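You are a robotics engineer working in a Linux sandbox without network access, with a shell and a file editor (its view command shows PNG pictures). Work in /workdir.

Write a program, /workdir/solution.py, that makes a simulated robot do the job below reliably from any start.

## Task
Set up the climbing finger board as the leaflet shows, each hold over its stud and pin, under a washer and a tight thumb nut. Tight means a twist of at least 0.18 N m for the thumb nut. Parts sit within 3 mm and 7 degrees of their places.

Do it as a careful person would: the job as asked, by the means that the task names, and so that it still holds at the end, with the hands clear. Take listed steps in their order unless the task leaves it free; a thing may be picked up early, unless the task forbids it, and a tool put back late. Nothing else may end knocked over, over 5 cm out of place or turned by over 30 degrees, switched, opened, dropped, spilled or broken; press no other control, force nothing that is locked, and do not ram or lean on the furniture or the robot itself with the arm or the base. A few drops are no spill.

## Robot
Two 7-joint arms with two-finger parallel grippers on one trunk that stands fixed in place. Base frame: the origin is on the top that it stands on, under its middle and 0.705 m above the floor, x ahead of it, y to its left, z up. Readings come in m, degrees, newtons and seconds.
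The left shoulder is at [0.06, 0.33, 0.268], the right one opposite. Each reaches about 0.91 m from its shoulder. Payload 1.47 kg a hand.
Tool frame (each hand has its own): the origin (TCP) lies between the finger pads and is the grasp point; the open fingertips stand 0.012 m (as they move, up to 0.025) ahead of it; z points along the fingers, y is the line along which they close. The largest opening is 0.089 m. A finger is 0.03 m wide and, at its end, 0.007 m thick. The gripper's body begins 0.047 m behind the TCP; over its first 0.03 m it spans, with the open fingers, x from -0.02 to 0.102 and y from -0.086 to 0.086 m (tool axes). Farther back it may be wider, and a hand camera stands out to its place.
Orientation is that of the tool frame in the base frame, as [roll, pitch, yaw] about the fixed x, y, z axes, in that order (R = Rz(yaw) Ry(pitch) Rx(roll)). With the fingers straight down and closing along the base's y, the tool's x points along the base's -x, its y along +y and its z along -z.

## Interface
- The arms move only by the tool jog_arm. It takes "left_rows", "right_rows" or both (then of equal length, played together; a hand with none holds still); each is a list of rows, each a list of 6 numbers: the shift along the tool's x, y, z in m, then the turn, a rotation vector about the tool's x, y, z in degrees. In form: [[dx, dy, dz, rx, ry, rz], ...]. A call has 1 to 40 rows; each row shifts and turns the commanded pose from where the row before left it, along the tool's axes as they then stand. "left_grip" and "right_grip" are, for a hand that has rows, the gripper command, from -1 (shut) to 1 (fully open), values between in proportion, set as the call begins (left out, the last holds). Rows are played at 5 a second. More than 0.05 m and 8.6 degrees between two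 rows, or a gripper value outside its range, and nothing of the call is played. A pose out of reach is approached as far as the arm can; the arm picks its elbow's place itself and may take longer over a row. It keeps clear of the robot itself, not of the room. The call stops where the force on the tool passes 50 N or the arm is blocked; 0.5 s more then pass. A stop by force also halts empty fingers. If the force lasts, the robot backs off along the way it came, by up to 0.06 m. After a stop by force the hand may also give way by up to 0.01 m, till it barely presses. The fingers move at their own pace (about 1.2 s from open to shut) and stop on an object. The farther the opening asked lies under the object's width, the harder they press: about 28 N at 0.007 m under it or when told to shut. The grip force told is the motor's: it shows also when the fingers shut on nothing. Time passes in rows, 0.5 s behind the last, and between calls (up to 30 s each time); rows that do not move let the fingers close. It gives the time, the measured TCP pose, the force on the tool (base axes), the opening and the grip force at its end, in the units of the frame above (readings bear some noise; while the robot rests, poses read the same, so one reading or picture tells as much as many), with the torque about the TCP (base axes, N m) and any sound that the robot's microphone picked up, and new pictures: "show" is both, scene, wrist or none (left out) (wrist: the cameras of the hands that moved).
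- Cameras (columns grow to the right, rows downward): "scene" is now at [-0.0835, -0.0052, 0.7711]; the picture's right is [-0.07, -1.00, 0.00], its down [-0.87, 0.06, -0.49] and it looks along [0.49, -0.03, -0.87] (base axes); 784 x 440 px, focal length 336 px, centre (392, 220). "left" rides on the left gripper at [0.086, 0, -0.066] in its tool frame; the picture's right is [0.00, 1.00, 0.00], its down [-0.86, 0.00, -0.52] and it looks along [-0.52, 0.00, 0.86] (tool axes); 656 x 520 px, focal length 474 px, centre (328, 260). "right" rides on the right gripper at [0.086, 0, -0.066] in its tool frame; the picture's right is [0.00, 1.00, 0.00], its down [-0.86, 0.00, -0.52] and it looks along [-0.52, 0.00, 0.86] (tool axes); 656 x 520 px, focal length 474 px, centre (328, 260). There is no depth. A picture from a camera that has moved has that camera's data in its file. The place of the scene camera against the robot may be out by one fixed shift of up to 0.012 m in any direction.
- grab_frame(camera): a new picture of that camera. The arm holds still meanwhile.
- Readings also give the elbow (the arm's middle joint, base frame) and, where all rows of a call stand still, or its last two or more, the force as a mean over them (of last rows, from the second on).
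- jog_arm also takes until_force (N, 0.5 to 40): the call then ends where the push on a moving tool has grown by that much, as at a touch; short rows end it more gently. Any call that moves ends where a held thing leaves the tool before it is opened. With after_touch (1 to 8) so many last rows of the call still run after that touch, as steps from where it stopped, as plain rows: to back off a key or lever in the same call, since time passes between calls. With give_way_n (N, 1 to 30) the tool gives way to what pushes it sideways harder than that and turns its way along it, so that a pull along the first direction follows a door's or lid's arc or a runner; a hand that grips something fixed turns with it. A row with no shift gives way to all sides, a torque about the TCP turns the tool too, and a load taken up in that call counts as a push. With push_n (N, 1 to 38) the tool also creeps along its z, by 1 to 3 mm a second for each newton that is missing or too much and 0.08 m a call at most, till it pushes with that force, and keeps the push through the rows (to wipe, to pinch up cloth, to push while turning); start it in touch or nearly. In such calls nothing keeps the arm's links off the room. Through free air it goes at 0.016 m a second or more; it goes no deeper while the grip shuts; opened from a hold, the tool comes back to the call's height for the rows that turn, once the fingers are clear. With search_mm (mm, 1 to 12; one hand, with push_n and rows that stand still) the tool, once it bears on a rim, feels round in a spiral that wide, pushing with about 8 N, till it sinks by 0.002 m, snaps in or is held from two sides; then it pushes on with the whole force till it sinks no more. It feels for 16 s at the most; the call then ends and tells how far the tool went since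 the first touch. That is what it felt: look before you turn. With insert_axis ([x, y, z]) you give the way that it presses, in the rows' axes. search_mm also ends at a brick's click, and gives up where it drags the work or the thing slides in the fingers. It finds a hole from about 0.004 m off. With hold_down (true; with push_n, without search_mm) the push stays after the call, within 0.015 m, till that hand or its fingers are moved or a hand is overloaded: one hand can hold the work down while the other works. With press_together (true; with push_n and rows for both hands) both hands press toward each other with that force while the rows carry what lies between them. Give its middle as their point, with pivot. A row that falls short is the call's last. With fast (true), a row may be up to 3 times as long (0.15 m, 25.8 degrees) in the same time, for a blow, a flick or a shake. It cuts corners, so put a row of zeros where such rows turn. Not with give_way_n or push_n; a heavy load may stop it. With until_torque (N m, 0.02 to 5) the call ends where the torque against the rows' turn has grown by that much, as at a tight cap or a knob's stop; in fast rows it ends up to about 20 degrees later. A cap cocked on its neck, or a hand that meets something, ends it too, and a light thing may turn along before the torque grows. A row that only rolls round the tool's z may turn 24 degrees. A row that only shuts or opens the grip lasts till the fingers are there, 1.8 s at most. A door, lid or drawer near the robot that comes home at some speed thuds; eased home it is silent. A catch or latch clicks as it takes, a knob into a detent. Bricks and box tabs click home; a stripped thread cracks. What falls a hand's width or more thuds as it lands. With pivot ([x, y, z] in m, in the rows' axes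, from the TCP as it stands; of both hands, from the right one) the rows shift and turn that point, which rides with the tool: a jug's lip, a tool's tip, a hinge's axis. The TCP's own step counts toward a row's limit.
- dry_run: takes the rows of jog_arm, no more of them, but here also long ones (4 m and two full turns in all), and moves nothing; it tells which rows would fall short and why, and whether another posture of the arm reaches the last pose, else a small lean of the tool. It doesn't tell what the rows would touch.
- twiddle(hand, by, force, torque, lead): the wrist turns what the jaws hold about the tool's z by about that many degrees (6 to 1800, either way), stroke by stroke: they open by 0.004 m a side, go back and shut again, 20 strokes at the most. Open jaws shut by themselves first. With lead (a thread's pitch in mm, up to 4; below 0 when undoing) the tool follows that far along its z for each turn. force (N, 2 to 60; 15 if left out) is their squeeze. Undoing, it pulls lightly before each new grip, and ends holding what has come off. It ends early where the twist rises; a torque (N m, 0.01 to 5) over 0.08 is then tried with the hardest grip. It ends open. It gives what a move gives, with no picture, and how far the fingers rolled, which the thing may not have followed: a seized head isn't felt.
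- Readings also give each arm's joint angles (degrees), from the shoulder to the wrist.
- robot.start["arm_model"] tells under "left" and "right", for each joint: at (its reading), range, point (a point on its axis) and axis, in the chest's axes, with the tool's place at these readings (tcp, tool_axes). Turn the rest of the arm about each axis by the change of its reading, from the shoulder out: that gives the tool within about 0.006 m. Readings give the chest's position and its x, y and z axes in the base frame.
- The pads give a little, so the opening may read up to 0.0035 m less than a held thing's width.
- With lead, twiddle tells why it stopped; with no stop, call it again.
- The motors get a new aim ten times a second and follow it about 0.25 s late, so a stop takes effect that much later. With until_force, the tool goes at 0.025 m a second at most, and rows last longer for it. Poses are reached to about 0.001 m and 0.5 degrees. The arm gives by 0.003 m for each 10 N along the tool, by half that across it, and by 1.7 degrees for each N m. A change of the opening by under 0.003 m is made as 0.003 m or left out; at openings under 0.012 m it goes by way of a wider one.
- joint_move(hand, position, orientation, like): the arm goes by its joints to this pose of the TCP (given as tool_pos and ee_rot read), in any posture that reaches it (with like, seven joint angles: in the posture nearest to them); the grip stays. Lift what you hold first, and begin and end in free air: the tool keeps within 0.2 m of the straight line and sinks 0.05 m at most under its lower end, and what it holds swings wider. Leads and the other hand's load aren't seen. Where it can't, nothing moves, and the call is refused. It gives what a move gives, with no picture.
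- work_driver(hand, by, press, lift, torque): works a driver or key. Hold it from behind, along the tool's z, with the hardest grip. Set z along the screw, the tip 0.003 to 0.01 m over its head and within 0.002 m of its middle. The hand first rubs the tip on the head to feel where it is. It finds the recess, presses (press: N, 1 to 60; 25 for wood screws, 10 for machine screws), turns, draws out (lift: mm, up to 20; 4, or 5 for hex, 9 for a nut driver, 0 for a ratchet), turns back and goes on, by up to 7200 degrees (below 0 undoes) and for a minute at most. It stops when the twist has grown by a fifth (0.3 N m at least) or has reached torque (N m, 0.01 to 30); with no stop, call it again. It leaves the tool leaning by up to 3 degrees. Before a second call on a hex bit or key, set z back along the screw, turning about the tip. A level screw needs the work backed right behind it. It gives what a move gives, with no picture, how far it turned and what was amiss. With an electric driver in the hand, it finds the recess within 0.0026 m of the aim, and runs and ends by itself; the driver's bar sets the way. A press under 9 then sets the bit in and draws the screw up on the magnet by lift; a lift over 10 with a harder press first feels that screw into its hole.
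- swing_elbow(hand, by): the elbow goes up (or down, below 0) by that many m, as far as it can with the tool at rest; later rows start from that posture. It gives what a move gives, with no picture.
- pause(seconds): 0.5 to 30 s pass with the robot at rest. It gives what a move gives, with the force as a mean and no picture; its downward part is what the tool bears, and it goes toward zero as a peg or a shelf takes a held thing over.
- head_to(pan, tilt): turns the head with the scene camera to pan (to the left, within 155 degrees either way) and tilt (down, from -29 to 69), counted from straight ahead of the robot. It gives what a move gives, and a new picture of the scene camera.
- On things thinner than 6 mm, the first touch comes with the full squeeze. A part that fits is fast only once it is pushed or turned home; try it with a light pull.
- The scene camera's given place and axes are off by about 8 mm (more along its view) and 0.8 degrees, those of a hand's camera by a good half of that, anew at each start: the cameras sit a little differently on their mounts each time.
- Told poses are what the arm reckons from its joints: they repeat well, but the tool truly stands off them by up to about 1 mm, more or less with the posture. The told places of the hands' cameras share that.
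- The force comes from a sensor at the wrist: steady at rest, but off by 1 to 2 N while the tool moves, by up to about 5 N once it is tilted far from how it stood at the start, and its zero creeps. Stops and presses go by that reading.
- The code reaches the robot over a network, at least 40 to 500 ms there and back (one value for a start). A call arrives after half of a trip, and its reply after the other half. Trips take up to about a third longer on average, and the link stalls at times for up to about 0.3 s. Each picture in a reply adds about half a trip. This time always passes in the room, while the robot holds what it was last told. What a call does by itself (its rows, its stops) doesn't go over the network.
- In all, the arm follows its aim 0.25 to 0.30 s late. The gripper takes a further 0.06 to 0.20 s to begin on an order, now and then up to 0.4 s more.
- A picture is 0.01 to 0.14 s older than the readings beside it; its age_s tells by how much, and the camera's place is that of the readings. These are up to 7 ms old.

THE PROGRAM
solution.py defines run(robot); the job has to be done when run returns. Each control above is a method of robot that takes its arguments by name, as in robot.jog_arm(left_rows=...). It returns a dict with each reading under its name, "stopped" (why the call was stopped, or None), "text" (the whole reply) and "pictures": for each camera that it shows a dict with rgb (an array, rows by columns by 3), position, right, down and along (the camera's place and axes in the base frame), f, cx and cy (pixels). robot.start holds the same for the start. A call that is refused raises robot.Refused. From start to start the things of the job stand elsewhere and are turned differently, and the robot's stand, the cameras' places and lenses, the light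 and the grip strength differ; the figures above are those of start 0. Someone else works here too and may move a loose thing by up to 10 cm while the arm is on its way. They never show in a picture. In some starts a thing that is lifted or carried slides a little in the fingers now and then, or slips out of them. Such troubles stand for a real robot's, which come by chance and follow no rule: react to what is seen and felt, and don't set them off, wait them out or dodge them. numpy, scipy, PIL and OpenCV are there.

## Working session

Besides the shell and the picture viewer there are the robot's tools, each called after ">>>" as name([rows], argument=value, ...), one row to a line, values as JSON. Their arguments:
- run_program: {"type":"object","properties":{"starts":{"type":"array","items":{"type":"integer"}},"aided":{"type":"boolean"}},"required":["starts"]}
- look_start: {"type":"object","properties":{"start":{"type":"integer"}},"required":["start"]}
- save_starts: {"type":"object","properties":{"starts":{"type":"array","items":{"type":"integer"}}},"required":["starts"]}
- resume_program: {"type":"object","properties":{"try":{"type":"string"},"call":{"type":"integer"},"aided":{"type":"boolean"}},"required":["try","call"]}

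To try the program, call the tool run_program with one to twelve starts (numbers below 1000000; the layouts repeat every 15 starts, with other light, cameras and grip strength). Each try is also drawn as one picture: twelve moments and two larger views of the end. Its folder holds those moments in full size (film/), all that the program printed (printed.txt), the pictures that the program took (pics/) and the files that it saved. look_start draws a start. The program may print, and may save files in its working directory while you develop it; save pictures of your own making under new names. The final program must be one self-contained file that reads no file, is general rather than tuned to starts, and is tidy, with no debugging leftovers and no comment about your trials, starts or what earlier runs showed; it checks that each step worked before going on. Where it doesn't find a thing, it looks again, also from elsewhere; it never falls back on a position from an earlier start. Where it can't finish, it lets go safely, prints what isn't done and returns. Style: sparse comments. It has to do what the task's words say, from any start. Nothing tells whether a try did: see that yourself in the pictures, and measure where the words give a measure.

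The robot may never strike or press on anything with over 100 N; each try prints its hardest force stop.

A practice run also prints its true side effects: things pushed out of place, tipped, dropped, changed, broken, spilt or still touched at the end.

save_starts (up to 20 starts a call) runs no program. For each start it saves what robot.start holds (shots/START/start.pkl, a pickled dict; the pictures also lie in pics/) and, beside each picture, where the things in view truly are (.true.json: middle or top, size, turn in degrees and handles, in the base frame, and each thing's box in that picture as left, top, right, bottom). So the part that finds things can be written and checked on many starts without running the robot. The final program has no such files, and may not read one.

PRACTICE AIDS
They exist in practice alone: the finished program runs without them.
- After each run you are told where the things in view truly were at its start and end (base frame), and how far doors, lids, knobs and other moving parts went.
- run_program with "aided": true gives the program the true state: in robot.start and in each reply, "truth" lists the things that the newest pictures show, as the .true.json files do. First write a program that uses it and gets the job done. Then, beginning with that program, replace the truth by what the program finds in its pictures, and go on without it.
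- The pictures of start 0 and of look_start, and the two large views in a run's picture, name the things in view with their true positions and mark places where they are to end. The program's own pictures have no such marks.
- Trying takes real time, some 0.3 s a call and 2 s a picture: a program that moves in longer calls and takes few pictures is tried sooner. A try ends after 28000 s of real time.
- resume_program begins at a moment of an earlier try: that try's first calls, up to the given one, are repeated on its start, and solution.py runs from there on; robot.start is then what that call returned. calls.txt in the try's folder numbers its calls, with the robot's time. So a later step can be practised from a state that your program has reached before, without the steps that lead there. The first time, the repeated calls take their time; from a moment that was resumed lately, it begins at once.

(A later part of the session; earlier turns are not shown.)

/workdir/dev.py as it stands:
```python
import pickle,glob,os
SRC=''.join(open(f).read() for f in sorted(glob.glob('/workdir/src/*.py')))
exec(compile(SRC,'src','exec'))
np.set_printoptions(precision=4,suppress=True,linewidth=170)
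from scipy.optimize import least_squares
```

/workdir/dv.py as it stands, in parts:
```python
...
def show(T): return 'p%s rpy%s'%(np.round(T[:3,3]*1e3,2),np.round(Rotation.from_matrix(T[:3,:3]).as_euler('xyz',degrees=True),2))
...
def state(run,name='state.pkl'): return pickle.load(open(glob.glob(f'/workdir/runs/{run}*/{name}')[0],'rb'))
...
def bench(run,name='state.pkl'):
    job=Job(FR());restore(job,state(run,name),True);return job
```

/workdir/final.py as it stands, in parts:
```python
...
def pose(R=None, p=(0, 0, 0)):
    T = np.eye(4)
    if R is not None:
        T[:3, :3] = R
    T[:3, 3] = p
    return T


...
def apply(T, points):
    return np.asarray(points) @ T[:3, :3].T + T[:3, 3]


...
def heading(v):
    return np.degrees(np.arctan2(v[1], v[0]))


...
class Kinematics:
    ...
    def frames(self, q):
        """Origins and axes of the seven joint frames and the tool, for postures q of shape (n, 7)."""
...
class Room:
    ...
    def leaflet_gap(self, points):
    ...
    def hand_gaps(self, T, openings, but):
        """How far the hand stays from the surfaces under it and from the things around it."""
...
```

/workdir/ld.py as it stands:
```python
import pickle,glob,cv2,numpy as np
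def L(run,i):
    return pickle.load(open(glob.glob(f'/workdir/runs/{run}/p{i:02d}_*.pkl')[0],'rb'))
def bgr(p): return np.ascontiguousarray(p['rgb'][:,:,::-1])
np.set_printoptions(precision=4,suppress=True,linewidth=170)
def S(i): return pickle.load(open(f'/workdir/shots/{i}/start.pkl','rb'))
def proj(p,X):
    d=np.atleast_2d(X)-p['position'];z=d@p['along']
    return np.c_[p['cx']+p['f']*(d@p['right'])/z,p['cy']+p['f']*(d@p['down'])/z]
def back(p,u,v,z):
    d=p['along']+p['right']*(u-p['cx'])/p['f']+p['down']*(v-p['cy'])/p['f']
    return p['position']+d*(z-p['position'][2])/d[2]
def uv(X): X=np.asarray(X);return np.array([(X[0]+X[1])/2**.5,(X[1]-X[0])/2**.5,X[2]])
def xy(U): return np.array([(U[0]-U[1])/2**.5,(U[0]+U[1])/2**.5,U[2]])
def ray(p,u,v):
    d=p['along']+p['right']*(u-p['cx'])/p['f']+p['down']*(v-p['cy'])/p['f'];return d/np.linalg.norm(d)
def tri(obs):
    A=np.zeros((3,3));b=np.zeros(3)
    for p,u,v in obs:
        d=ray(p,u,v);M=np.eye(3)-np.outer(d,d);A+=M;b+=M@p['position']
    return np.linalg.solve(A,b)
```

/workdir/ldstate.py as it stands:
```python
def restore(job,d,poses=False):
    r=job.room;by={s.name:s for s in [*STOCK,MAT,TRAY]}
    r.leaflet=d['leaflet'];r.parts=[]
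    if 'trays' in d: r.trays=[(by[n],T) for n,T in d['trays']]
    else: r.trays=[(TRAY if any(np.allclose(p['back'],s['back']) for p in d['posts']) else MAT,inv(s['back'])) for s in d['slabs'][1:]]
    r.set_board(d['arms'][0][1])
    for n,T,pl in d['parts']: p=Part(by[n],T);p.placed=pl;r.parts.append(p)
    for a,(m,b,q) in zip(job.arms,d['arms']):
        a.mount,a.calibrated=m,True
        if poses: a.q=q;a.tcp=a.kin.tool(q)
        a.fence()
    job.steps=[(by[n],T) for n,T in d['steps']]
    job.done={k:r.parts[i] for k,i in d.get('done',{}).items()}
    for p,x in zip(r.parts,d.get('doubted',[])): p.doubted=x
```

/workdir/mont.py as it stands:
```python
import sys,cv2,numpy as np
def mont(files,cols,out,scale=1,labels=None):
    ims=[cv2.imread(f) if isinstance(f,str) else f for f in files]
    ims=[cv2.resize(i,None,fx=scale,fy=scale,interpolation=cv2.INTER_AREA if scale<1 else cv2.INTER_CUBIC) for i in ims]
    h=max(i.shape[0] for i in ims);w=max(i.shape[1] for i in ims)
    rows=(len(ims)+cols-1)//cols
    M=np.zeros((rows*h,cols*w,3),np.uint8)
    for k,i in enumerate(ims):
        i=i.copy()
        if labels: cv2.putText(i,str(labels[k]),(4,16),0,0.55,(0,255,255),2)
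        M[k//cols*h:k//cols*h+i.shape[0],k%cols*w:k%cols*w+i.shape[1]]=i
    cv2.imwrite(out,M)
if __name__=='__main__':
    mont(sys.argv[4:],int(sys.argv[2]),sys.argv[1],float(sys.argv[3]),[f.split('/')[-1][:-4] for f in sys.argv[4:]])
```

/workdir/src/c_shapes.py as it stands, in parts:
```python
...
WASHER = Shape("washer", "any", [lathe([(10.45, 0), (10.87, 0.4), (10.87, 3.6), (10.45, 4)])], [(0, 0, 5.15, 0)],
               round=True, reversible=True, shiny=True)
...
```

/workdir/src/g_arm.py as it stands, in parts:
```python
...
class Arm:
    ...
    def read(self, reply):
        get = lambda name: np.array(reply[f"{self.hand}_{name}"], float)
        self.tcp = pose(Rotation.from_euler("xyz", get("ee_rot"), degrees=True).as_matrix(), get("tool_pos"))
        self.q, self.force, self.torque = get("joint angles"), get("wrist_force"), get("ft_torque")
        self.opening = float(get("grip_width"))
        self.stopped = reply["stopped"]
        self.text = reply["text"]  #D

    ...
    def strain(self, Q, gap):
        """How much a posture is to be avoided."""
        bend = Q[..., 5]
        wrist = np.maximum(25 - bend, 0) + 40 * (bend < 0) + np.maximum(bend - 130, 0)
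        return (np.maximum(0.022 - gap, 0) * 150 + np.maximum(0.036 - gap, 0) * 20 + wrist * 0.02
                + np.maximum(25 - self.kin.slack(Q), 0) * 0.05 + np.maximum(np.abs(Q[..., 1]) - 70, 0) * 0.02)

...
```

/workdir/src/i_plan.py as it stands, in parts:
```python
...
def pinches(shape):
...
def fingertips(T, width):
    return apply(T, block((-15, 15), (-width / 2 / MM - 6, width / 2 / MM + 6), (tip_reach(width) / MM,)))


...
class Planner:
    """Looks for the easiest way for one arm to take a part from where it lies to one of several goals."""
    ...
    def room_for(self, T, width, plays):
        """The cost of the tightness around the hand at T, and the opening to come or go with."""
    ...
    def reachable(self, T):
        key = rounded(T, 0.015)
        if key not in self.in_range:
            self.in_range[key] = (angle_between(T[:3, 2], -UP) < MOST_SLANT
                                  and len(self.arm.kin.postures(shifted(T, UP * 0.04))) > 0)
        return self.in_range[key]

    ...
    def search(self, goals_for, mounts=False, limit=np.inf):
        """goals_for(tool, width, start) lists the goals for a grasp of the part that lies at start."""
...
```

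```bash
cd /workdir; cat > u3.py <<'EOF'
from t import *
np.set_printoptions(precision=1,suppress=True,linewidth=200)
j=bench('024_start31');arm=j.arms[1];kin=arm.kin
for p in j.room.parts:
    if not p.placed: print(p.shape.name,show(p.pose),p.doubted)
print([ (s.name if hasattr(s,'name') else s,show(T)) for s,T in j.room.trays], show(j.room.leaflet))
w=[p for p in j.room.parts if p.shape is WASHER and not p.placed][0]
pl=Planner(j.room,arm,w)
rows=[]
for pinch in pinches(WASHER):
  for lean in range(-60,61,10):
   for aside in (0,-5,5,-10,10):
    for depth in pinch.depths:
     tool=pinch.tool(lean,aside,depth);T=w.pose@tool
     if not pl.reachable(T): continue
     r=pl.room_for(T,pinch.width,(14,9,5))[0]
     if r<np.inf: rows.append((round(heading(T[:,0])),lean,aside,depth,r,pl.strain(T)))
print(len(rows))
for r in rows: print(r)
EOF
python u3.py | head -70; cat src/e0_fit.py | sed -n 1,92p; grep -n "def refit" -A22 src/e1_find.py
```

```text
washer p[808.4 272.5   8.4] rpy[ 0.  -0.  -0.1] False
thumb nut p[658.6 312.2   8.5] rpy[ -0.   -0.  114.5] False
thumb nut p[513.2 335.8   8.5] rpy[-0.  -0.  20.6] False
thumb nut p[725.5 373.9   8.4] rpy[0.  0.  1.3] False
thumb nut p[671.5 236.    8.5] rpy[  0.    0.  -74.6] False
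peg p[579.5 278.    8.5] rpy[-0.   0.  -1.7] False
peg p[240.7 -76.5   8.5] rpy[  -0.    -0.  -119.1] False
peg p[710.9 506.8  17. ] rpy[ 85.2  84.8 -48.6] False
[('mat', 'p[ 211.4 -147.6    0. ] rpy[   0.    0. -135.]'), ('tray', 'p[656.2 297.7  -0. ] rpy[ 0.   0.  45.2]')] p[307.6 201.1   0.5] rpy[ 0.  0. 45.]
0
# ---------------------------------------------------------------- fitting shapes to pictures

LOOSE = (20, 20, 20, 40, 40, 40)    # doubts about a pose: shifts in mm, then turns in degrees


@dataclass(eq=False)
class Fit:
    shape: Shape
    pose: np.ndarray
    score: float    # the share of the edges in view that were found where they belong
    seen: float    # the share of the edges that were in view
    holes: float    # the score of the holes' rims alone

    @property
    def merit(self):
        return self.score + 0.5 * self.holes

    @property
    def convincing(self):
        return self.score > 0.55 and (self.shape.round or self.holes > 0.45)


def doubt_weights(doubts):
    return 1 / np.r_[np.array(doubts[:3]) * MM, np.radians(doubts[3:])]


def match_edges(shape, T, view, reach):
    """For each edge point in view: its place, the change of its pixel offset per metre, that offset, its weight,
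    whether it is of a hole, and whether the part's colour ends near it."""
    camera = view.camera
    spacing = max(max(3, reach / 2) / view.scale(apply(T, shape.middle)), 0.6 * MM)
    groups = shape.edges(apply(inv(T), view.eye), spacing)
    found, total = [np.zeros((0, 10))], sum(len(group[0]) for group in groups)
    for inside in {group[2] for group in groups}:
        P = apply(T, np.vstack([group[0] for group in groups if group[2] == inside]))
        N = np.vstack([group[1] for group in groups if group[2] == inside]) @ T[:3, :3].T
        pixels, depth = view.project(P), (P - view.eye) @ camera[:3, 2]
        shown = view.sees(P) & (depth > 0.03)
        if shown.any():
            P, N, pixels, across = P[shown], N[shown], pixels[shown], N[shown] @ camera[:3, :2]
            offset, weight = view.find_edges(pixels, unit(across), reach, inside)
            ends = np.zeros(len(P))
            if inside in VIVID:
                within, beyond = (view.sample(view.likeness(inside), pixels + unit(across) * k) for k in (-5, 2))
                ends = within * (1 - beyond)
            gain = N * (view.f / depth[shown] / np.linalg.norm(across, axis=1))[:, None]
            found.append(np.c_[P, gain, offset, weight, np.full(len(P), inside in ("hole", "bore")), ends])
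    return np.vstack(found), total


def fit(shape, T, views, doubts=LOOSE, axes=np.eye(3), reaches=(10, 6, 4, 2.5, 2), calibrate=False):
    """Lays a shape's edges on those of the pictures. Each picture may be a little off its told place.

    With calibrate, the mount of the camera that took them is found as well.
    """
    first, arm = T, views[0].arm
    count = 14 + 3 * len(views)    # pose, mount, bloom of outlines and of holes, shifts of the pictures
    prior = np.diag(np.r_[doubt_weights(doubts), doubt_weights((5, 5, 5, 0.6, 0.6, 0.6)) * (1 if calibrate else 1e4),
                          1 / 0.55, 1 / 0.55, np.full(count - 14, 1 / (0.3 * MM if len(views) > 1 else 1e-6))])
    prior[:6, :6] = prior[:6, :6] @ np.kron(np.eye(2), axes.T)
    for reach in reaches:
        centre = apply(T, shape.middle)
        J, matches, total = [], [], 0
        for k, view in enumerate(views):
            found, size = match_edges(shape, T, view, reach)
            P, gain = found[:, :3], found[:, 3:6]
            rows = np.zeros((len(found), count))
            rows[:, :6] = np.c_[gain, np.cross(P - centre, gain)]
            rows[:, 6:12] = -np.c_[gain @ view.tool[:3, :3], np.cross(P - view.eye, gain) @ view.tool[:3, :3]]
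            rows[:, 12:14] = np.c_[1 - found[:, 8], found[:, 8]]
            rows[:, 14 + 3 * k:17 + 3 * k] = gain
            J.append(rows)
            matches.append(found)
            total += size if len(found) else 0
        J, (offset, weight, hole, ends) = np.vstack(J), np.vstack(matches)[:, 6:].T
        if len(J) < 12:
            return Fit(shape, T, 0.0, 0.0, 0.0)
        astray = np.r_[centre - apply(first, shape.middle), rotvec(T[:3, :3] @ first[:3, :3].T),
                       arm.mount[:3, 3] - MOUNT[:3, 3], rotvec(arm.mount[:3, :3] @ MOUNT[:3, :3].T),
                       np.zeros(count - 12)]
        astray[6:12] *= calibrate
        x, stiffness = np.zeros(count), prior.T @ prior
        for width in np.array([4, 2, 1, 1]) * max(reach / 4, 0.6):
            w = weight / (1 + ((offset - J @ x) / width) ** 2) ** 2 / max(reach / 2, 1) ** 2
            x = np.linalg.solve(J.T @ (J * w[:, None]) + stiffness, J.T @ (w * offset) - stiffness @ astray)
        T = nudged(T @ pose(p=shape.middle), x[:6]) @ pose(p=-shape.middle)
        if calibrate:
            arm.mount = nudged(arm.mount, x[6:12])
    good = np.maximum(weight * ramp(np.abs(offset - J @ x), 1.4, 0.7), 0.6 * ends)
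    return Fit(shape, T, good.mean(), len(good) / total, (good @ hole + 4 * good.mean()) / (hole.sum() + 4))


64:def refit(shape, T, views, doubts=LOOSE, reaches=(4, 2.5, 2)):
65-    """Fits a loose part, and takes it to lie flat unless the pictures clearly say otherwise."""
66-    found = fit(shape, T, views, doubts, reaches=reaches)
67-    axis, middle = found.pose[:3, 2], apply(found.pose, shape.middle)
68-    if angle_between(axis, UP) < 20:
69-        level = pose(swing(axis, UP) @ found.pose[:3, :3], middle) @ pose(p=-shape.middle)
70-        flat = fit(shape, level, views, (*doubts[:3], 0.02, 0.02, doubts[5]), reaches=(4, 2.5, 2))
71-        if flat.merit > found.merit - (0.15 if shape is WASHER else 0.05):
72-            return flat
73-    return found
74-
75-
76-def find_board(view):
77-    spots = dark_discs(view, BOARD_TOP, 13)[:30]
78-    holes = np.array(PEG_HOLES) * MM
79-    guesses = []
80-    for middle, yaw in pairs(spots, 80 * MM, 6 * MM):
81-        for way in (yaw, yaw + 180):
82-            T = flat_pose(*middle[:2], 0, way) @ flat_pose(*-holes[1], 0)
83-            miss, k = cKDTree(spots[:, :2]).query(apply(T, np.c_[holes, np.zeros(6)])[:, :2])
84-            if (miss < 7 * MM).sum() >= 5:
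85-                guesses.append(rigid_fit(holes[miss < 7 * MM], spots[k[miss < 7 * MM]])[0])
86-    found = best_fit(BOARD, guesses, [view], doubts=(10, 10, 8, 1, 1, 3), reaches=(8, 5, 3, 2))
```

```bash
cd /workdir; cat src/c_shapes.py | sed -n 60,140p; cat >> u3.py <<'EOF'
print(apply(inv(j.room.trays[1][1]),w.middle)*1e3)
for pinch in pinches(WASHER)[:6]:
    T=w.pose@pinch.tool(0,0,3)
    print(round(heading(T[:,0])),pl.reachable(T),j.room.gap(fingertips(T,pinch.width),j.room.slabs,.01).min()*1e3,[np.round(np.array(j.room.hand_gaps(T,(pinch.width,pinch.width+x*MM),w))*1e3,1) for x in (14,9,5)])
EOF
python u3.py | tail -8
```

```text
                if other is not hull:
                    walls = np.cross(np.roll(other, -1, 0) - other, other - eye)
                    shown &= ((P - eye) @ walls.T).max(1) > 0
            found.append((P[shown], N[shown]))
        return found

    def rims(self, eye, spacing):
        """Like outline, for the visible rims of the holes."""
        face, inward = (self.height, -1) if eye[2] > self.height else (0.0, 1)
        found = []
        for x, y, radius, chamfer in np.array(self.holes) * MM:
            centre = np.array([x, y, face])
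            if (eye[2] - face) * -inward < 0.3 * np.linalg.norm(eye - centre):
                continue
            out = circle(1, int(max(2 * np.pi * radius / spacing, 16)))
            P = centre + out * radius + UP * inward * chamfer
            through = P + (eye - P) * (chamfer / np.abs(eye[2] - P[:, 2:]))
            behind = np.linalg.norm(through - centre, axis=1) > radius + chamfer
            P[behind] = centre + out[behind] * (radius + chamfer)
            N = unit(np.cross(np.cross(UP, out), P - eye))
            found.append((P, N * np.sign((N * out).sum(1))[:, None]))
        return found

    def brim(self, eye, spacing):
        """Like outline, for the near edge of a shiny disc's face, which shows better than its silhouette."""
        radius, face = self.points[:, 0].max() - 0.25 * MM, self.height * (eye[2] > self.height)
        out = circle(1, int(2 * np.pi * radius / spacing) + 8)
        P = out * radius + UP * face
        near = (out * unit(eye - P)).sum(1) > 0.3
        N = unit(np.cross(np.cross(UP, out), P - eye))
        return P[near], (N * np.sign((N * out).sum(1))[:, None])[near]

    def edges(self, eye, spacing):
        """Groups of edge points with their normals and what lies inside them."""
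        found = [(*edge, self.colour) for edge in self.outline(eye, spacing)] if self.colour else []
        found += [(*edge, "bore" if self.shiny else "hole") for edge in self.rims(eye, spacing / 2)]
        found += [(*self.brim(eye, spacing), "any")] if self.shiny else []
        return found + [edge for post in self.posts for edge in post.edges(eye, spacing)]


def post(profile, x, y, colour="post", holes=()):
    return Shape("post", colour, [lathe(profile, circle(1, 20), (x, y, 0))], list(holes))


BOARD_TOP, DOWEL_TOP, STUD_TOP = 26 * MM, 38 * MM, 66 * MM
PEG_HOLES = [(x, y) for y in (-34, -80) for x in (-40, 0, 40)]
STUDS = [(-112, 50, 90), (112, 55, 180), (-112, -58, 0), (112, -50, -90)]    # with the heading of the pin
DOWEL_ROWS = (78, 26)
PIN_OFFSET, DOWEL_OFFSET = 21, 28
BOARD = Shape("board", None, [block((-160, 160), (-110, 110), (0, 26))], [(x, y, 13, 1.5) for x, y in PEG_HOLES],
              [post([(4, 26), (4, 65), (3, 66)], x, y) for x, y, _ in STUDS]
              + [post([(2.5, 26), (2.5, 33.7), (1, 35.3)], *(x, y) + PIN_OFFSET * turn(2, a)[:2, 0])
                 for x, y, a in STUDS]
              + [post([(4, 26), (4, 37), (3, 38)], x, y) for y in DOWEL_ROWS for x in (-DOWEL_OFFSET, DOWEL_OFFSET)])

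MAT = Shape("mat", "any", [block((-121, 121), (-168.5, 168.5), (0, 8.5))])
TRAY = Shape("tray", "any", MAT.bodies, posts=(
    [post([(18, 9), (18, 17)], x, 82, None, [(x, 82, 13, 0)]) for x in (-75, 0, 75)]
    + [post([(radius, 9), (radius, top)], x, -123, None)
       for x in (-87.5, -29.2, 29.2, 87.5) for radius, top in ((7.5, 16), (3.5, 24))]))
LEAFLET = Shape("leaflet", "any", [np.array([(x, y, z) for x in (-210, 210) for y, z in ((0, 5.5), (151, 265))]) * MM])

HOLD_FORMS = {
    "red": (0.72, (30.68, 4.9, 2.93, 3.4, 0.91, 0.42, 0.51)),
    "blue": (0.7, (30.02, 4.3, 7.19, 1.92, 1.5, 0.57, 0.38)),
    "yellow": (0.78, (29.15, 7.66, 2.65, 0.44, 0.3, -0.16, -0.12)),
    "green": (0.71, (29.19, 1.77, 8.95, 1.88, 2.21, 1.2, 0.76)),
}
HOLDS = {colour: Shape(f"{colour} hold", colour, [pebble(*form)], [(0, 0, 4.5, 1), (PIN_OFFSET, 0, 3, 1)])
         for colour, form in HOLD_FORMS.items()}
RUNGS = {colour: Shape(f"{colour} rung", colour, [block((-46, 46), (-12, 12), (0, height))],
                       [(-DOWEL_OFFSET, 0, 4.5, 1), (DOWEL_OFFSET, 0, 4.5, 1)], reversible=True)
         for colour, height in (("dark", 20), ("pale", 14))}
WASHER = Shape("washer", "any", [lathe([(10.45, 0), (10.87, 0.4), (10.87, 3.6), (10.45, 4)])], [(0, 0, 5.15, 0)],
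               round=True, reversible=True, shiny=True)
NUT = Shape("thumb nut", "black",
            [lathe([(14.2, 4.5), (14.7, 5), (14.7, 15.5), (14.4, 16)], circle(1, 6) @ turn(2, a)) for a in (0, 30)]
            + [lathe([(8, 0), (8.5, 0.5), (8.5, 5)])], [(0, 0, 4.5, 0)], round=True)
PEG = Shape("peg", "purple", [lathe([(10.9, 0), (12.4, 1.5), (12.4, 68.5), (10.9, 70)])], round=True, reversible=True)


0
[  89.4 -125.8   10.5]
0 False -1.0047790328057093 [array([-1. ,  2.9]), array([-1. ,  2.9]), array([-1. ,  2.9])]
30 False -1.0030749679729922 [array([-1. ,  1.5]), array([-1. ,  1.5]), array([-1. ,  1.5])]
60 False -1.0055922905125085 [array([-1. ,  0.5]), array([-1. ,  0.5]), array([-1. ,  0.5])]
90 False -1.0052788678837676 [array([-1. ,  0.2]), array([-1. ,  0.2]), array([-1. ,  0.2])]
120 False -1.0039077060978165 [array([-1. ,  1.1]), array([-1. ,  1.1]), array([-1. ,  1.1])]
150 False -1.005784492176175 [array([-1. ,  2.3]), array([-1. ,  2.3]), array([-1. ,  2.3])]
```

```bash
cd /workdir; sed -n 1,63p src/e1_find.py; sed -n 86,225p src/e1_find.py; grep -n -i "washer" runs/024_start31/log.txt | head -20 | cut -c1-220
```

```text
# ---------------------------------------------------------------- finding things

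LEVELS = np.array([0, 9, 26]) * MM    # table, tray or mat, board


def from_above(view, z):
    """The picture laid on the level z at one pixel to the mm, which pixels were seen, and its corner."""
    h, w = view.rgb.shape[:2]
    corners = np.clip(view.drop([(0, 0), (w, 0), (0, h), (w, h)], z), view.eye - 0.4, view.eye + 0.4)
    low, high = corners.min(0), corners.max(0) + 0.02
    image, seen = view.flattened(flat_pose(0, 0, z), low, high)
    return image, seen, np.r_[low[:2], z]


def peaks(response, seen, radius, least, corner):
    clear = cv2.erode(seen.astype(np.uint8), np.ones((2 * radius + 1,) * 2, np.uint8)) > 0
    y, x = np.nonzero((response == ndimage.maximum_filter(response, 2 * radius + 1)) & (response > least) & clear)
    order = np.argsort(-response[y, x])
    return (corner + np.c_[x, y, 0 * x] * MM)[order]


def kernel_grid(radius):
    x, y = np.meshgrid(*[np.arange(-radius, radius + 1)] * 2)
    return np.hypot(x, y), np.arctan2(y, x)


def dark_discs(view, z, radius):
    """Middles of the discs on the level z that are darker than all sides around them."""
    image, seen, corner = from_above(view, z)
    light = np.log(image.mean(2) + 15)
    r, angle = kernel_grid(int(1.25 * radius + 4))
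    mean = lambda mask: cv2.filter2D(light, -1, mask / mask.sum())
    ring = (r > radius + 1) & (r < 1.25 * radius + 4)
    around = np.min([mean(ring & (np.cos(angle - a) > 0.6)) for a in np.arange(6) * np.pi / 3], 0)
    return peaks(around - mean(r < radius), seen, radius, 0.15, corner)


def washer_rings(view, z):
    """Middles of the places on the level z with round edges of a washer's two sizes."""
    image, seen, corner = from_above(view, z)
    light = np.log(image.mean(2) + 15)
    gx, gy = (cv2.Sobel(light, -1, *order) / 8 for order in ((1, 0), (0, 1)))
    size = gx ** 2 + gy ** 2 + 0.015 ** 2
    r, angle = kernel_grid(14)
    roundness = []
    for radius in (11, 5):
        ring = np.exp(-((r - radius) / 1.2) ** 2)
        roundness.append((cv2.filter2D((gx ** 2 - gy ** 2) / size, -1, ring * np.cos(2 * angle))
                          + cv2.filter2D(2 * gx * gy / size, -1, ring * np.sin(2 * angle))) / ring.sum())
    return peaks(np.minimum(*roundness) + 0.3 * np.maximum(*roundness), seen, 8, 0.45, corner)


def pairs(points, apart, tolerance):
    """Middle and heading of each two points that lie so far apart."""
    return [((a + b) / 2, heading(b - a)) for i, a in enumerate(points) for b in points[:i]
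            if abs(np.linalg.norm(b - a) - apart) < tolerance]


def best_fit(shape, guesses, views, **options):
    fits = [fit(shape, T, views, **options) for T in guesses]
    return max(fits, key=lambda f: f.merit, default=None)


    found = best_fit(BOARD, guesses, [view], doubts=(10, 10, 8, 1, 1, 3), reaches=(8, 5, 3, 2))
    return found.pose if found and found.holes > 0.6 and found.score > 0.5 else None


def find_panels(shape, views, count=4):
    """The likeliest places, best first, of a large shape whose level edges show as straight lines."""
    corners = shape.points[shape.points[:, 2] == (shape.height if shape is not LEAFLET else shape.points[:, 2].min())]
    sides = [(a, b) for a in corners for b in corners if np.count_nonzero(a != b) == 1]
    face = shape.points[shape.points[:, 2] > 0][[0, 1, 3, 2, 0]]
    border = np.vstack([np.linspace(a, b, 14)[1:-1] for a, b in zip(face, face[1:])])
    guesses, nearness = [], []
    for view in views:
        canvas = np.ones(view.rgb.shape[:2], np.uint8)
        for channel in (0, 2):
            lines = cv2.createLineSegmentDetector().detect(np.ascontiguousarray(view.rgb[:, :, channel]))[0]
            for ends in [] if lines is None else lines.reshape(-1, 2, 2):
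                p, q = view.drop(ends, corners[0, 2])
                if np.linalg.norm(ends[1] - ends[0]) > 25:
                    cv2.line(canvas, *map(tuple, np.round(ends).astype(int)), 0)
                if 0.04 < np.linalg.norm(q - p) < 0.45:
                    for start, end in ((p, q), (q, p)):
                        guesses += [flat_pose(*start[:2], 0, heading(end - start) - heading(b - a))
                                    @ flat_pose(*-a[:2], 0) for a, b in sides]
        nearness.append(ramp(cv2.distanceTransform(canvas, cv2.DIST_L2, 3), 8, 2).astype(np.float32))
    if not guesses:
        return []
    guesses = np.array(guesses)
    points = np.einsum("nij,kj->nki", guesses[:, :3, :3], border) + guesses[:, None, :3, 3]
    hits, tries = 0, 8
    for view, near in zip(views, nearness):
        pixels = view.project(points)
        shown = view.shows(pixels)
        hits = hits + (view.sample(near, pixels) * shown).reshape(-1, 4, 12).sum(2)
        tries = tries + shown.reshape(-1, 4, 12).sum(2)
    merit, middles, fits = np.sqrt(hits / tries).sum(1), points.mean(1), []
    for _ in range(count):
        k = merit.argmax()
        fits.append(fit(shape, guesses[k], views, (10, 10, 0.1, 0.02, 0.02, 3), reaches=(10, 6, 3, 2)))
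        merit[np.linalg.norm(middles - middles[k], axis=1) < 0.015] = 0
    return sorted(fits, key=lambda f: -f.score)


def resting_turns(shape):
    """Ways in which a part may lie."""
    yaws = np.arange(0, 360, 15)
    if shape is PEG:
        return [np.eye(3)] + [turn(2, yaw) @ turn(1, tilt) for tilt in (25, 50, 70, 90) for yaw in yaws]
    if shape is NUT:
        return ([turn(1, tilt) @ turn(2, spin) for tilt in (0, 180) for spin in (0, 15)]
                + [turn(2, yaw) @ turn(1, tilt) for tilt in (20, 45, 90, 150) for yaw in yaws])
    rolls = (0, 90) if shape in RUNGS.values() else (0, 180)
    return [turn(2, yaw) @ turn(0, roll) for roll in rolls for yaw in yaws]


def colour_guesses(shape, view, pixel, views, count):
    """Poses at the pixel that put most of the part on its colour in all views, each unlike the others."""
    turns = np.array(resting_turns(shape))
    hull = shape.points[ConvexHull(shape.points).vertices] - shape.middle
    probes = hull[(hull / np.ptp(hull, axis=0) @ np.vstack([circle(1, 10) + UP * z for z in (-1, 1)]).T).argmax(0)]
    probes = np.einsum("nij,kj->nki", turns, np.vstack([0.92 * probes, 0.6 * probes[::2]]))
    heights = LEVELS[:, None] - (hull @ turns[:, 2].T).min(0)
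    aside = np.vstack([np.zeros(3), circle(0.08 * shape.size, 5), circle(0.17 * shape.size, 7)])
    middles = view.drop(pixel, heights[..., None])[None] + aside[:, None, None]
    hits, tries = 0, 3
    for other in views:
        points = (middles[..., None, :] + probes).reshape(-1, probes.shape[1], 3)
        shown = other.sees(points)
        hits = hits + (other.sample(other.likeness(shape.colour), other.project(points)) * shown).sum(1)
        tries = tries + shown.sum(1)
    merit = (hits / tries).reshape(-1, len(turns))
    middles, best, guesses = middles.reshape(-1, len(turns), 3), merit.max(0), []
    while len(guesses) < count and best.max() > max(0.45, merit.max() - 0.15):
        k = best.argmax()
        guesses.append(pose(turns[k], middles[merit[:, k].argmax(), k] - turns[k] @ shape.middle))
        alike = turns[:, :, 2] @ turns[k, :, 2] if shape.round else ((turns * turns[k]).sum((1, 2)) - 1) / 2
        best[(np.abs(alike) if shape is PEG else alike) > 0.8] = 0
    return guesses


def guesses_in(shape, view, views, known):
    """For each spot of the view that may be such a part and is not yet explained, the poses worth fitting."""
    def unexplained(point):
        pixel = view.project(point)
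        return all(np.linalg.norm(view.project(apply(f.pose, shape.middle)) - pixel) > 0.012 * view.scale(point)
                   for f in known)

    if shape is WASHER:
        for point in filter(unexplained, washer_rings(view, 20 * MM)[:12]):
            yield [flat_pose(*view.drop(view.project(point), z + shape.height)[:2], z)
                   for z in np.r_[LEVELS, 16 * MM, 48 * MM]]
        return
    if len(shape.holes) == 2:
        a, b = np.array(shape.holes)[:, 0] * MM
        for middle, yaw in pairs(dark_discs(view, 30 * MM, 4)[:40], b - a, 0.07 * (b - a) + MM):
            pixel = view.project(middle)
            if unexplained(middle) and view.sample(view.likeness(shape.colour), [pixel])[0] > 0.3:
                yield [flat_pose(*view.drop(pixel, z + shape.height)[:2], z, yaw + way) @ flat_pose(-(a + b) / 2, 0, 0)
                       for z in LEVELS for way in (0, 180)[:2 - shape.reversible]]
    mask = (view.likeness(shape.colour) > 0.5) & ~view.cover()
    for _ in range(2 if shape.round else 1):
        for f in known:
            mask &= ~view.paint(shape.bodies, f.pose, 4)
        blobs = cv2.morphologyEx(mask.astype(np.uint8), cv2.MORPH_OPEN, np.ones((5, 5), np.uint8))
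        _, _, stats, pixels = cv2.connectedComponentsWithStats(blobs)
        before = len(known)
        for area, pixel in zip(stats[1:, cv2.CC_STAT_AREA], pixels[1:]):
            point = view.drop(pixel, 0.025)
            share = area / view.scale(point) ** 2 / (np.ptp(shape.points[:, :2], axis=0).prod())
            if 0.35 < share < (9 if shape is PEG else 2.5) and unexplained(point):
                yield colour_guesses(shape, view, pixel, views, 2 if shape is PEG else 5)
        if len(known) == before:
            break


def find_parts(shape, views, others=()):
    """Fits, best first, of the parts of one kind that at least two views show, besides those at the other poses."""
    known = [Fit(shape, T, 9, 1, 1) for T in others]
    for view in views:
        for guesses in guesses_in(shape, view, views, known):
            if not guesses:
                continue
            middle = apply(guesses[0], shape.middle)
            showing = [v for v in views if v.shows(v.project(middle))]
            if len(showing) < 2:
                continue
            search = dict(doubts=(10, 10, 6, 15, 15, 20), reaches=(12, 8, 5, 3, 2))
            found = best_fit(shape, guesses, showing, **search)
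            if not shape.reversible and found.score > 0.3 and found.merit < 1.3:
                turned = [found.pose @ shape.half_turn(axis) for axis in range(3)]
                found = best_fit(shape, [found.pose] + turned, showing, **search)
            upended = shape.reversible and found.pose[2, 2] < 0
            found = refit(shape, found.pose @ shape.half_turn(0) if upended else found.pose, showing)
            middle = apply(found.pose, shape.middle)
            twins = [f for f in known if np.linalg.norm(apply(f.pose, shape.middle) - middle) < 0.015]
            if found.convincing and -6 * MM < apply(found.pose, shape.points)[:, 2].min() < 0.07:
                if all(found.merit > f.merit for f in twins):
                    known[:] = [f for f in known if f not in twins] + [found]
    return sorted(known[len(others):], key=lambda f: -f.merit)


81:[207 p58 t358 c68] PLAN washer True left cost 2.1 p[682.9 148.2 38.5] r[-180.0 0.0 -20.4] -> p[301.5 50.0 76.9] r[180.0 0.0 -30.0] open 36
82:[209 p59 t362 c68] track washer p[682.8 148.5 15.8] r[-0.0 0.0 -19.5] sc 0.79 h 0.93 seen 1.00 last 0.80 moved 0.4 turn 0.9
89:[216 p60 t369 c68] track washer p[683.0 148.6 15.8] r[-0.0 -0.0 -13.4] sc 0.67 h 0.80 seen 1.00 last 0.66 moved 0.2 turn 6.1
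104:[233 p61 t385 c68] in hand washer [-0.37 -0.08  0.11] [-0.23  0.87  0.02] sc 0.95 h 0.97 seen 0.76 open 21.5
110:[243 p64 t395 c69] seen_at washer p[0.3 0.3 -0.3] r[-0.3 -0.1 0.4] sc 0.65 h 0.66 seen 1.00
112:[243 p64 t395 c70] PLAN washer True left cost 2.1 p[723.7 189.4 38.4] r[180.0 0.0 -41.2] -> p[455.7 211.3 76.7] r[180.0 0.0 -30.0] open 36
113:[249 p65 t404 c70] track washer p[724.1 189.5 15.9] r[-0.0 -0.0 -39.6] sc 0.66 h 0.86 seen 1.00 last 0.65 moved 0.4 turn 1.6
121:[257 p66 t412 c70] track washer p[724.1 189.4 16.0] r[0.0 -0.0 -38.4] sc 0.64 h 0.84 seen 1.00 last 0.65 moved 0.2 turn 1.2
136:[274 p67 t429 c71] in hand washer [-0.28 -0.09  0.08] [0.12 0.21 0.02] sc 0.93 h 0.91 seen 0.77 open 21.5
142:[283 p70 t438 c71] seen_at washer p[-0.3 0.7 -0.1] r[0.2 -0.4 0.6] sc 0.60 h 0.55 seen 1.00
144:[283 p70 t438 c73] PLAN washer True left cost 3.3 p[765.6 230.3 40.4] r[-180.0 -10.0 -31.7] -> p[379.2 -27.9 78.3] r[-179.9 -10.0 -30.0] open 36
145:[287 p71 t444 c73] track washer p[765.0 230.6 15.8] r[0.0 0.0 -0.5] sc 0.78 h 0.90 seen 1.00 last 0.79 moved 0.5 turn 1.2
153:[295 p72 t452 c73] track washer p[765.0 230.7 15.7] r[-0.0 -0.0 0.5] sc 0.68 h 0.78 seen 1.00 last 0.66 moved 0.1 turn 1.0
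167:[311 p73 t469 c73] in hand washer [-0.51 -0.08 -0.02] [ 0.38 -0.22  0.01] sc 0.77 h 0.87 seen 0.78 open 21.5
168:[311 p73 t469 c73] in hand washer [-0.35 -0.05 -0.02] [-0.2   2.71  0.03] sc 0.84 h 0.83 seen 0.78 open 21.5
174:[321 p76 t479 c74] seen_at washer p[-0.3 0.5 0.5] r[-1.6 0.4 1.4] sc 0.72 h 0.65 seen 1.00
198:[361 p82 t539 c78] TROUBLE no grasp reaches the washer
209:<run_path>.Lost: no grasp reaches the washer
```

```bash
cd /workdir; cat > u4.py <<'EOF'
from dv import *
import dv,re
np.set_printoptions(precision=1,suppress=True,linewidth=200)
j=bench('024_start64');kin=j.arms[1].kin
rows=[]
for d in sorted(glob.glob('runs/02[34]_*')):
    st=state(d[5:]);jj=bench(d[5:]);lean=set()
    L_=open(d+'/log.txt').read().splitlines()
    for l in L_:
        if 'leant' in l: lean.add(l.split()[0])
        m=re.search(r'hemmed \[([^\]]*)\]',l)
        if m: rows.append((d[5:],l.split()[0],l.split()[0] in lean,np.array(m.group(1).split(),float),jj.room))
print(len(rows))
def cap(q,room,k,a,b,r):
    p,R=kin.frames(q[None]);P=p[0,k]+(np.linspace(a,b,30)*[1,-kin.sense,1])@R[0,k].T
    return (room.leaflet_gap(P).min()-r)*1e3
C={'tube':(1,(0,0,.1),(0,0,.2),.051),'hull':(1,(0,-.075,.1),(0,0,.2),.051),'hous':(1,(0,-.08,.07),(0,-.075,.1),.068),'mid':(1,(0,-.045,.1),(0,-.03,.1),.06),'L2':(2,(0,0,-.09),(.04,-.035,0),.052),'elb':(3,(0,-.025,0),(0,.085,0),.047),'elb2':(3,(0,.085,0),(-.0775,.075,.085),.047)}
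out=[]
for run,c,le,q,room in rows:
    g={k:cap(q,room,*v) for k,v in C.items()};out.append((min(g.values()),run,c,le,q,g))
for o in sorted(out,key=lambda o:o[0])[:40]: print(o[1],o[2],'LEANT' if o[3] else '',o[4][:4],' '.join('%s %.1f'%kv for kv in o[5].items()))
EOF
python u4.py
```

```text
Traceback (most recent call last):
  File "/workdir/u4.py", line 7, in <module>
    st=state(d[5:]);jj=bench(d[5:]);lean=set()
  File "/workdir/dv.py", line 51, in state
    def state(run,name='state.pkl'): return pickle.load(open(glob.glob(f'/workdir/runs/{run}*/{name}')[0],'rb'))
                                                             ~~~~~~~~~~~~~~~~~~~~~~~~~~~~~~~~~~~~~~~~~^^^
IndexError: list index out of range
```

```bash
cd /workdir; sed -i "s/st=state(d\[5:\]);jj=bench(d\[5:\]);/jj=bench(d[5:] if d[5:8]=='024' else '022_start47');/" u4.py; python u4.py
```

```text
937
024_start64 [542 LEANT [ 175.4  -72.5 -120.4   57.4] tube 3.4 hull 9.0 hous 49.9 mid 25.6 L2 12.7 elb 24.4 elb2 24.4
024_start64 [584  [ 171.9  -65.7 -147.3   61.1] tube 22.4 hull 32.3 hous 62.8 mid 37.7 L2 35.0 elb 4.6 elb2 4.6
024_start64 [544  [ 173.   -71.5 -116.1   59.8] tube 8.1 hull 13.6 hous 55.6 mid 30.1 L2 15.6 elb 23.7 elb2 23.7
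024_start64 [541  [ 175.3  -70.1 -123.3   58.1] tube 9.3 hull 16.5 hous 52.1 mid 28.1 L2 20.5 elb 27.2 elb2 27.2
024_start64 [545  [ 173.   -70.7 -115.6   59.6] tube 10.0 hull 16.1 hous 56.2 mid 30.9 L2 18.3 elb 26.5 elb2 26.5
024_start64 [546  [ 173.   -69.9 -115.1   59.4] tube 11.9 hull 18.7 hous 56.9 mid 31.7 L2 21.0 elb 29.2 elb2 29.2
024_start64 [547  [ 173.   -69.1 -114.7   59. ] tube 13.8 hull 21.1 hous 57.6 mid 32.5 L2 23.6 elb 31.8 elb2 31.8
024_start64 [588  [ 172.7  -63.8 -149.    61.8] tube 25.4 hull 37.3 hous 63.1 mid 38.8 L2 41.1 elb 14.2 elb2 14.2
024_start64 [548  [ 173.4  -68.6 -114.3   58.1] tube 14.6 hull 22.4 hous 57.2 mid 32.4 L2 25.3 elb 35.0 elb2 35.0
024_start64 [540  [ 175.2  -67.8 -125.8   58.9] tube 14.7 hull 23.4 hous 54.4 mid 30.7 L2 28.0 elb 29.9 elb2 29.9
024_start64 [583  [ 173.4  -63.9 -150.4   62. ] tube 24.5 hull 36.4 hous 61.7 mid 37.7 L2 40.6 elb 15.3 elb2 15.3
024_start64 [590  [ 172.5  -63.2 -148.7   61.9] tube 26.7 hull 39.2 hous 64.1 mid 39.7 L2 43.0 elb 16.4 elb2 16.4
024_start64 [587  [ 174.   -63.7 -151.5   61.7] tube 24.3 hull 36.5 hous 60.8 mid 37.1 L2 41.2 elb 17.5 elb2 17.5
024_start65 [521  [ 174.1  -65.2 -169.3   72.1] tube 19.3 hull 30.6 hous 56.8 mid 32.9 L2 35.6 elb 18.3 elb2 18.3
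024_start64 [582  [ 173.4  -63.2 -150.3   62.2] tube 25.8 hull 38.4 hous 62.4 mid 38.5 L2 42.9 elb 18.3 elb2 18.3
024_start64 [539  [ 175.4  -65.6 -128.2   59.4] tube 19.2 hull 29.8 hous 56.1 mid 33.0 L2 35.1 elb 33.3 elb2 33.3
024_start64 [576  [ 172.2  -62.3 -148.4   61.1] tube 28.7 hull 42.1 hous 65.6 mid 41.2 L2 46.0 elb 19.8 elb2 19.8
024_start64 [490  [ 171.5  -61.8 -141.4   69.6] tube 30.3 hull 44.1 hous 67.4 mid 42.7 L2 47.8 elb 21.5 elb2 21.5
024_start41 [578  [ 171.6  -62.  -155.    68.3] tube 28.0 hull 42.2 hous 64.9 mid 40.2 L2 46.4 elb 21.9 elb2 21.9
024_start65 [520  [ 172.9  -63.9 -167.5   72.8] tube 23.0 hull 35.4 hous 60.4 mid 36.1 L2 39.9 elb 22.2 elb2 22.2
024_start41 [313  [ 166.9  -60.3 -146.2   67.6] tube 35.7 hull 51.6 hous 75.3 mid 48.6 L2 53.7 elb 22.3 elb2 22.3
024_start41 [583  [ 172.9  -62.3 -157.    68.2] tube 26.2 hull 40.2 hous 62.1 mid 38.1 L2 45.2 elb 23.0 elb2 23.0
024_start41 [586  [ 171.1  -61.5 -154.5   68.5] tube 29.4 hull 44.1 hous 66.3 mid 41.5 L2 48.1 elb 23.5 elb2 23.5
024_start64 [538  [ 175.4  -63.4 -130.5   60.3] tube 23.6 hull 36.2 hous 58.4 mid 35.6 L2 42.1 elb 36.1 elb2 36.1
024_start62 [519  [ 168.8  -61.  -153.9   74.6] tube 33.8 hull 48.5 hous 72.8 mid 46.8 L2 50.9 elb 23.9 elb2 23.9
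024_start33 [363  [ 168.3  -60.3 -149.2   67.3] tube 35.2 hull 50.7 hous 74.2 mid 48.0 L2 53.2 elb 24.2 elb2 24.2
024_start41 [581  [ 174.7  -62.5 -159.6   68. ] tube 24.2 hull 38.0 hous 58.5 mid 35.5 L2 44.5 elb 25.9 elb2 25.9
024_start36 [539  [ 171.6  -61.1 -150.9   67.2] tube 30.1 hull 45.0 hous 66.7 mid 42.1 L2 49.2 elb 24.3 elb2 24.3
024_start65 [266  [ 170.1  -60.5 -140.9   64.3] tube 31.8 hull 47.7 hous 69.1 mid 43.9 L2 51.4 elb 24.3 elb2 24.3
024_start64 [595  [ 171.   -60.8 -145.5   61.7] tube 32.5 hull 47.5 hous 69.4 mid 44.6 L2 51.2 elb 24.4 elb2 24.4
024_start33 [319  [ 165.9  -59.8 -146.4   68.6] tube 38.6 hull 54.6 hous 79.1 mid 51.9 L2 56.2 elb 24.5 elb2 24.5
024_start36 [330  [ 163.1  -59.1 -140.3   83.8] tube 42.2 hull 59.4 hous 84.3 mid 56.0 L2 60.3 elb 24.8 elb2 24.7
024_start64 [593  [ 173.   -61.5 -149.5   62.1] tube 29.3 hull 43.6 hous 64.9 mid 41.1 L2 48.4 elb 25.0 elb2 25.0
024_start65 [337  [ 163.4  -59.5 -144.1   67.1] tube 40.5 hull 57.5 hous 82.4 mid 54.2 L2 58.4 elb 25.0 elb2 25.0
024_start62 [299  [ 167.9  -60.  -148.2   65.4] tube 36.4 hull 52.3 hous 75.5 mid 49.2 L2 54.6 elb 25.1 elb2 25.1
024_start41 [345  [ 162.1  -59.3 -141.5   66.9] tube 42.4 hull 59.7 hous 85.0 mid 56.3 L2 60.4 elb 25.1 elb2 25.1
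024_start36 [248  [ 170.   -60.2 -141.6   64.9] tube 33.2 hull 49.1 hous 70.6 mid 45.3 L2 52.6 elb 25.2 elb2 25.2
024_start41 [580  [ 175.   -61.7 -160.    67.8] tube 25.3 hull 40.0 hous 58.9 mid 36.1 L2 47.0 elb 30.2 elb2 30.2
024_start36 [537  [ 173.2  -61.5 -153.4   66.8] tube 27.9 hull 42.4 hous 63.3 mid 39.5 L2 47.6 elb 25.5 elb2 25.5
024_start41 [584  [ 172.7  -61.7 -156.8   68.3] tube 27.5 hull 42.1 hous 63.1 mid 39.1 L2 47.2 elb 25.5 elb2 25.5
```

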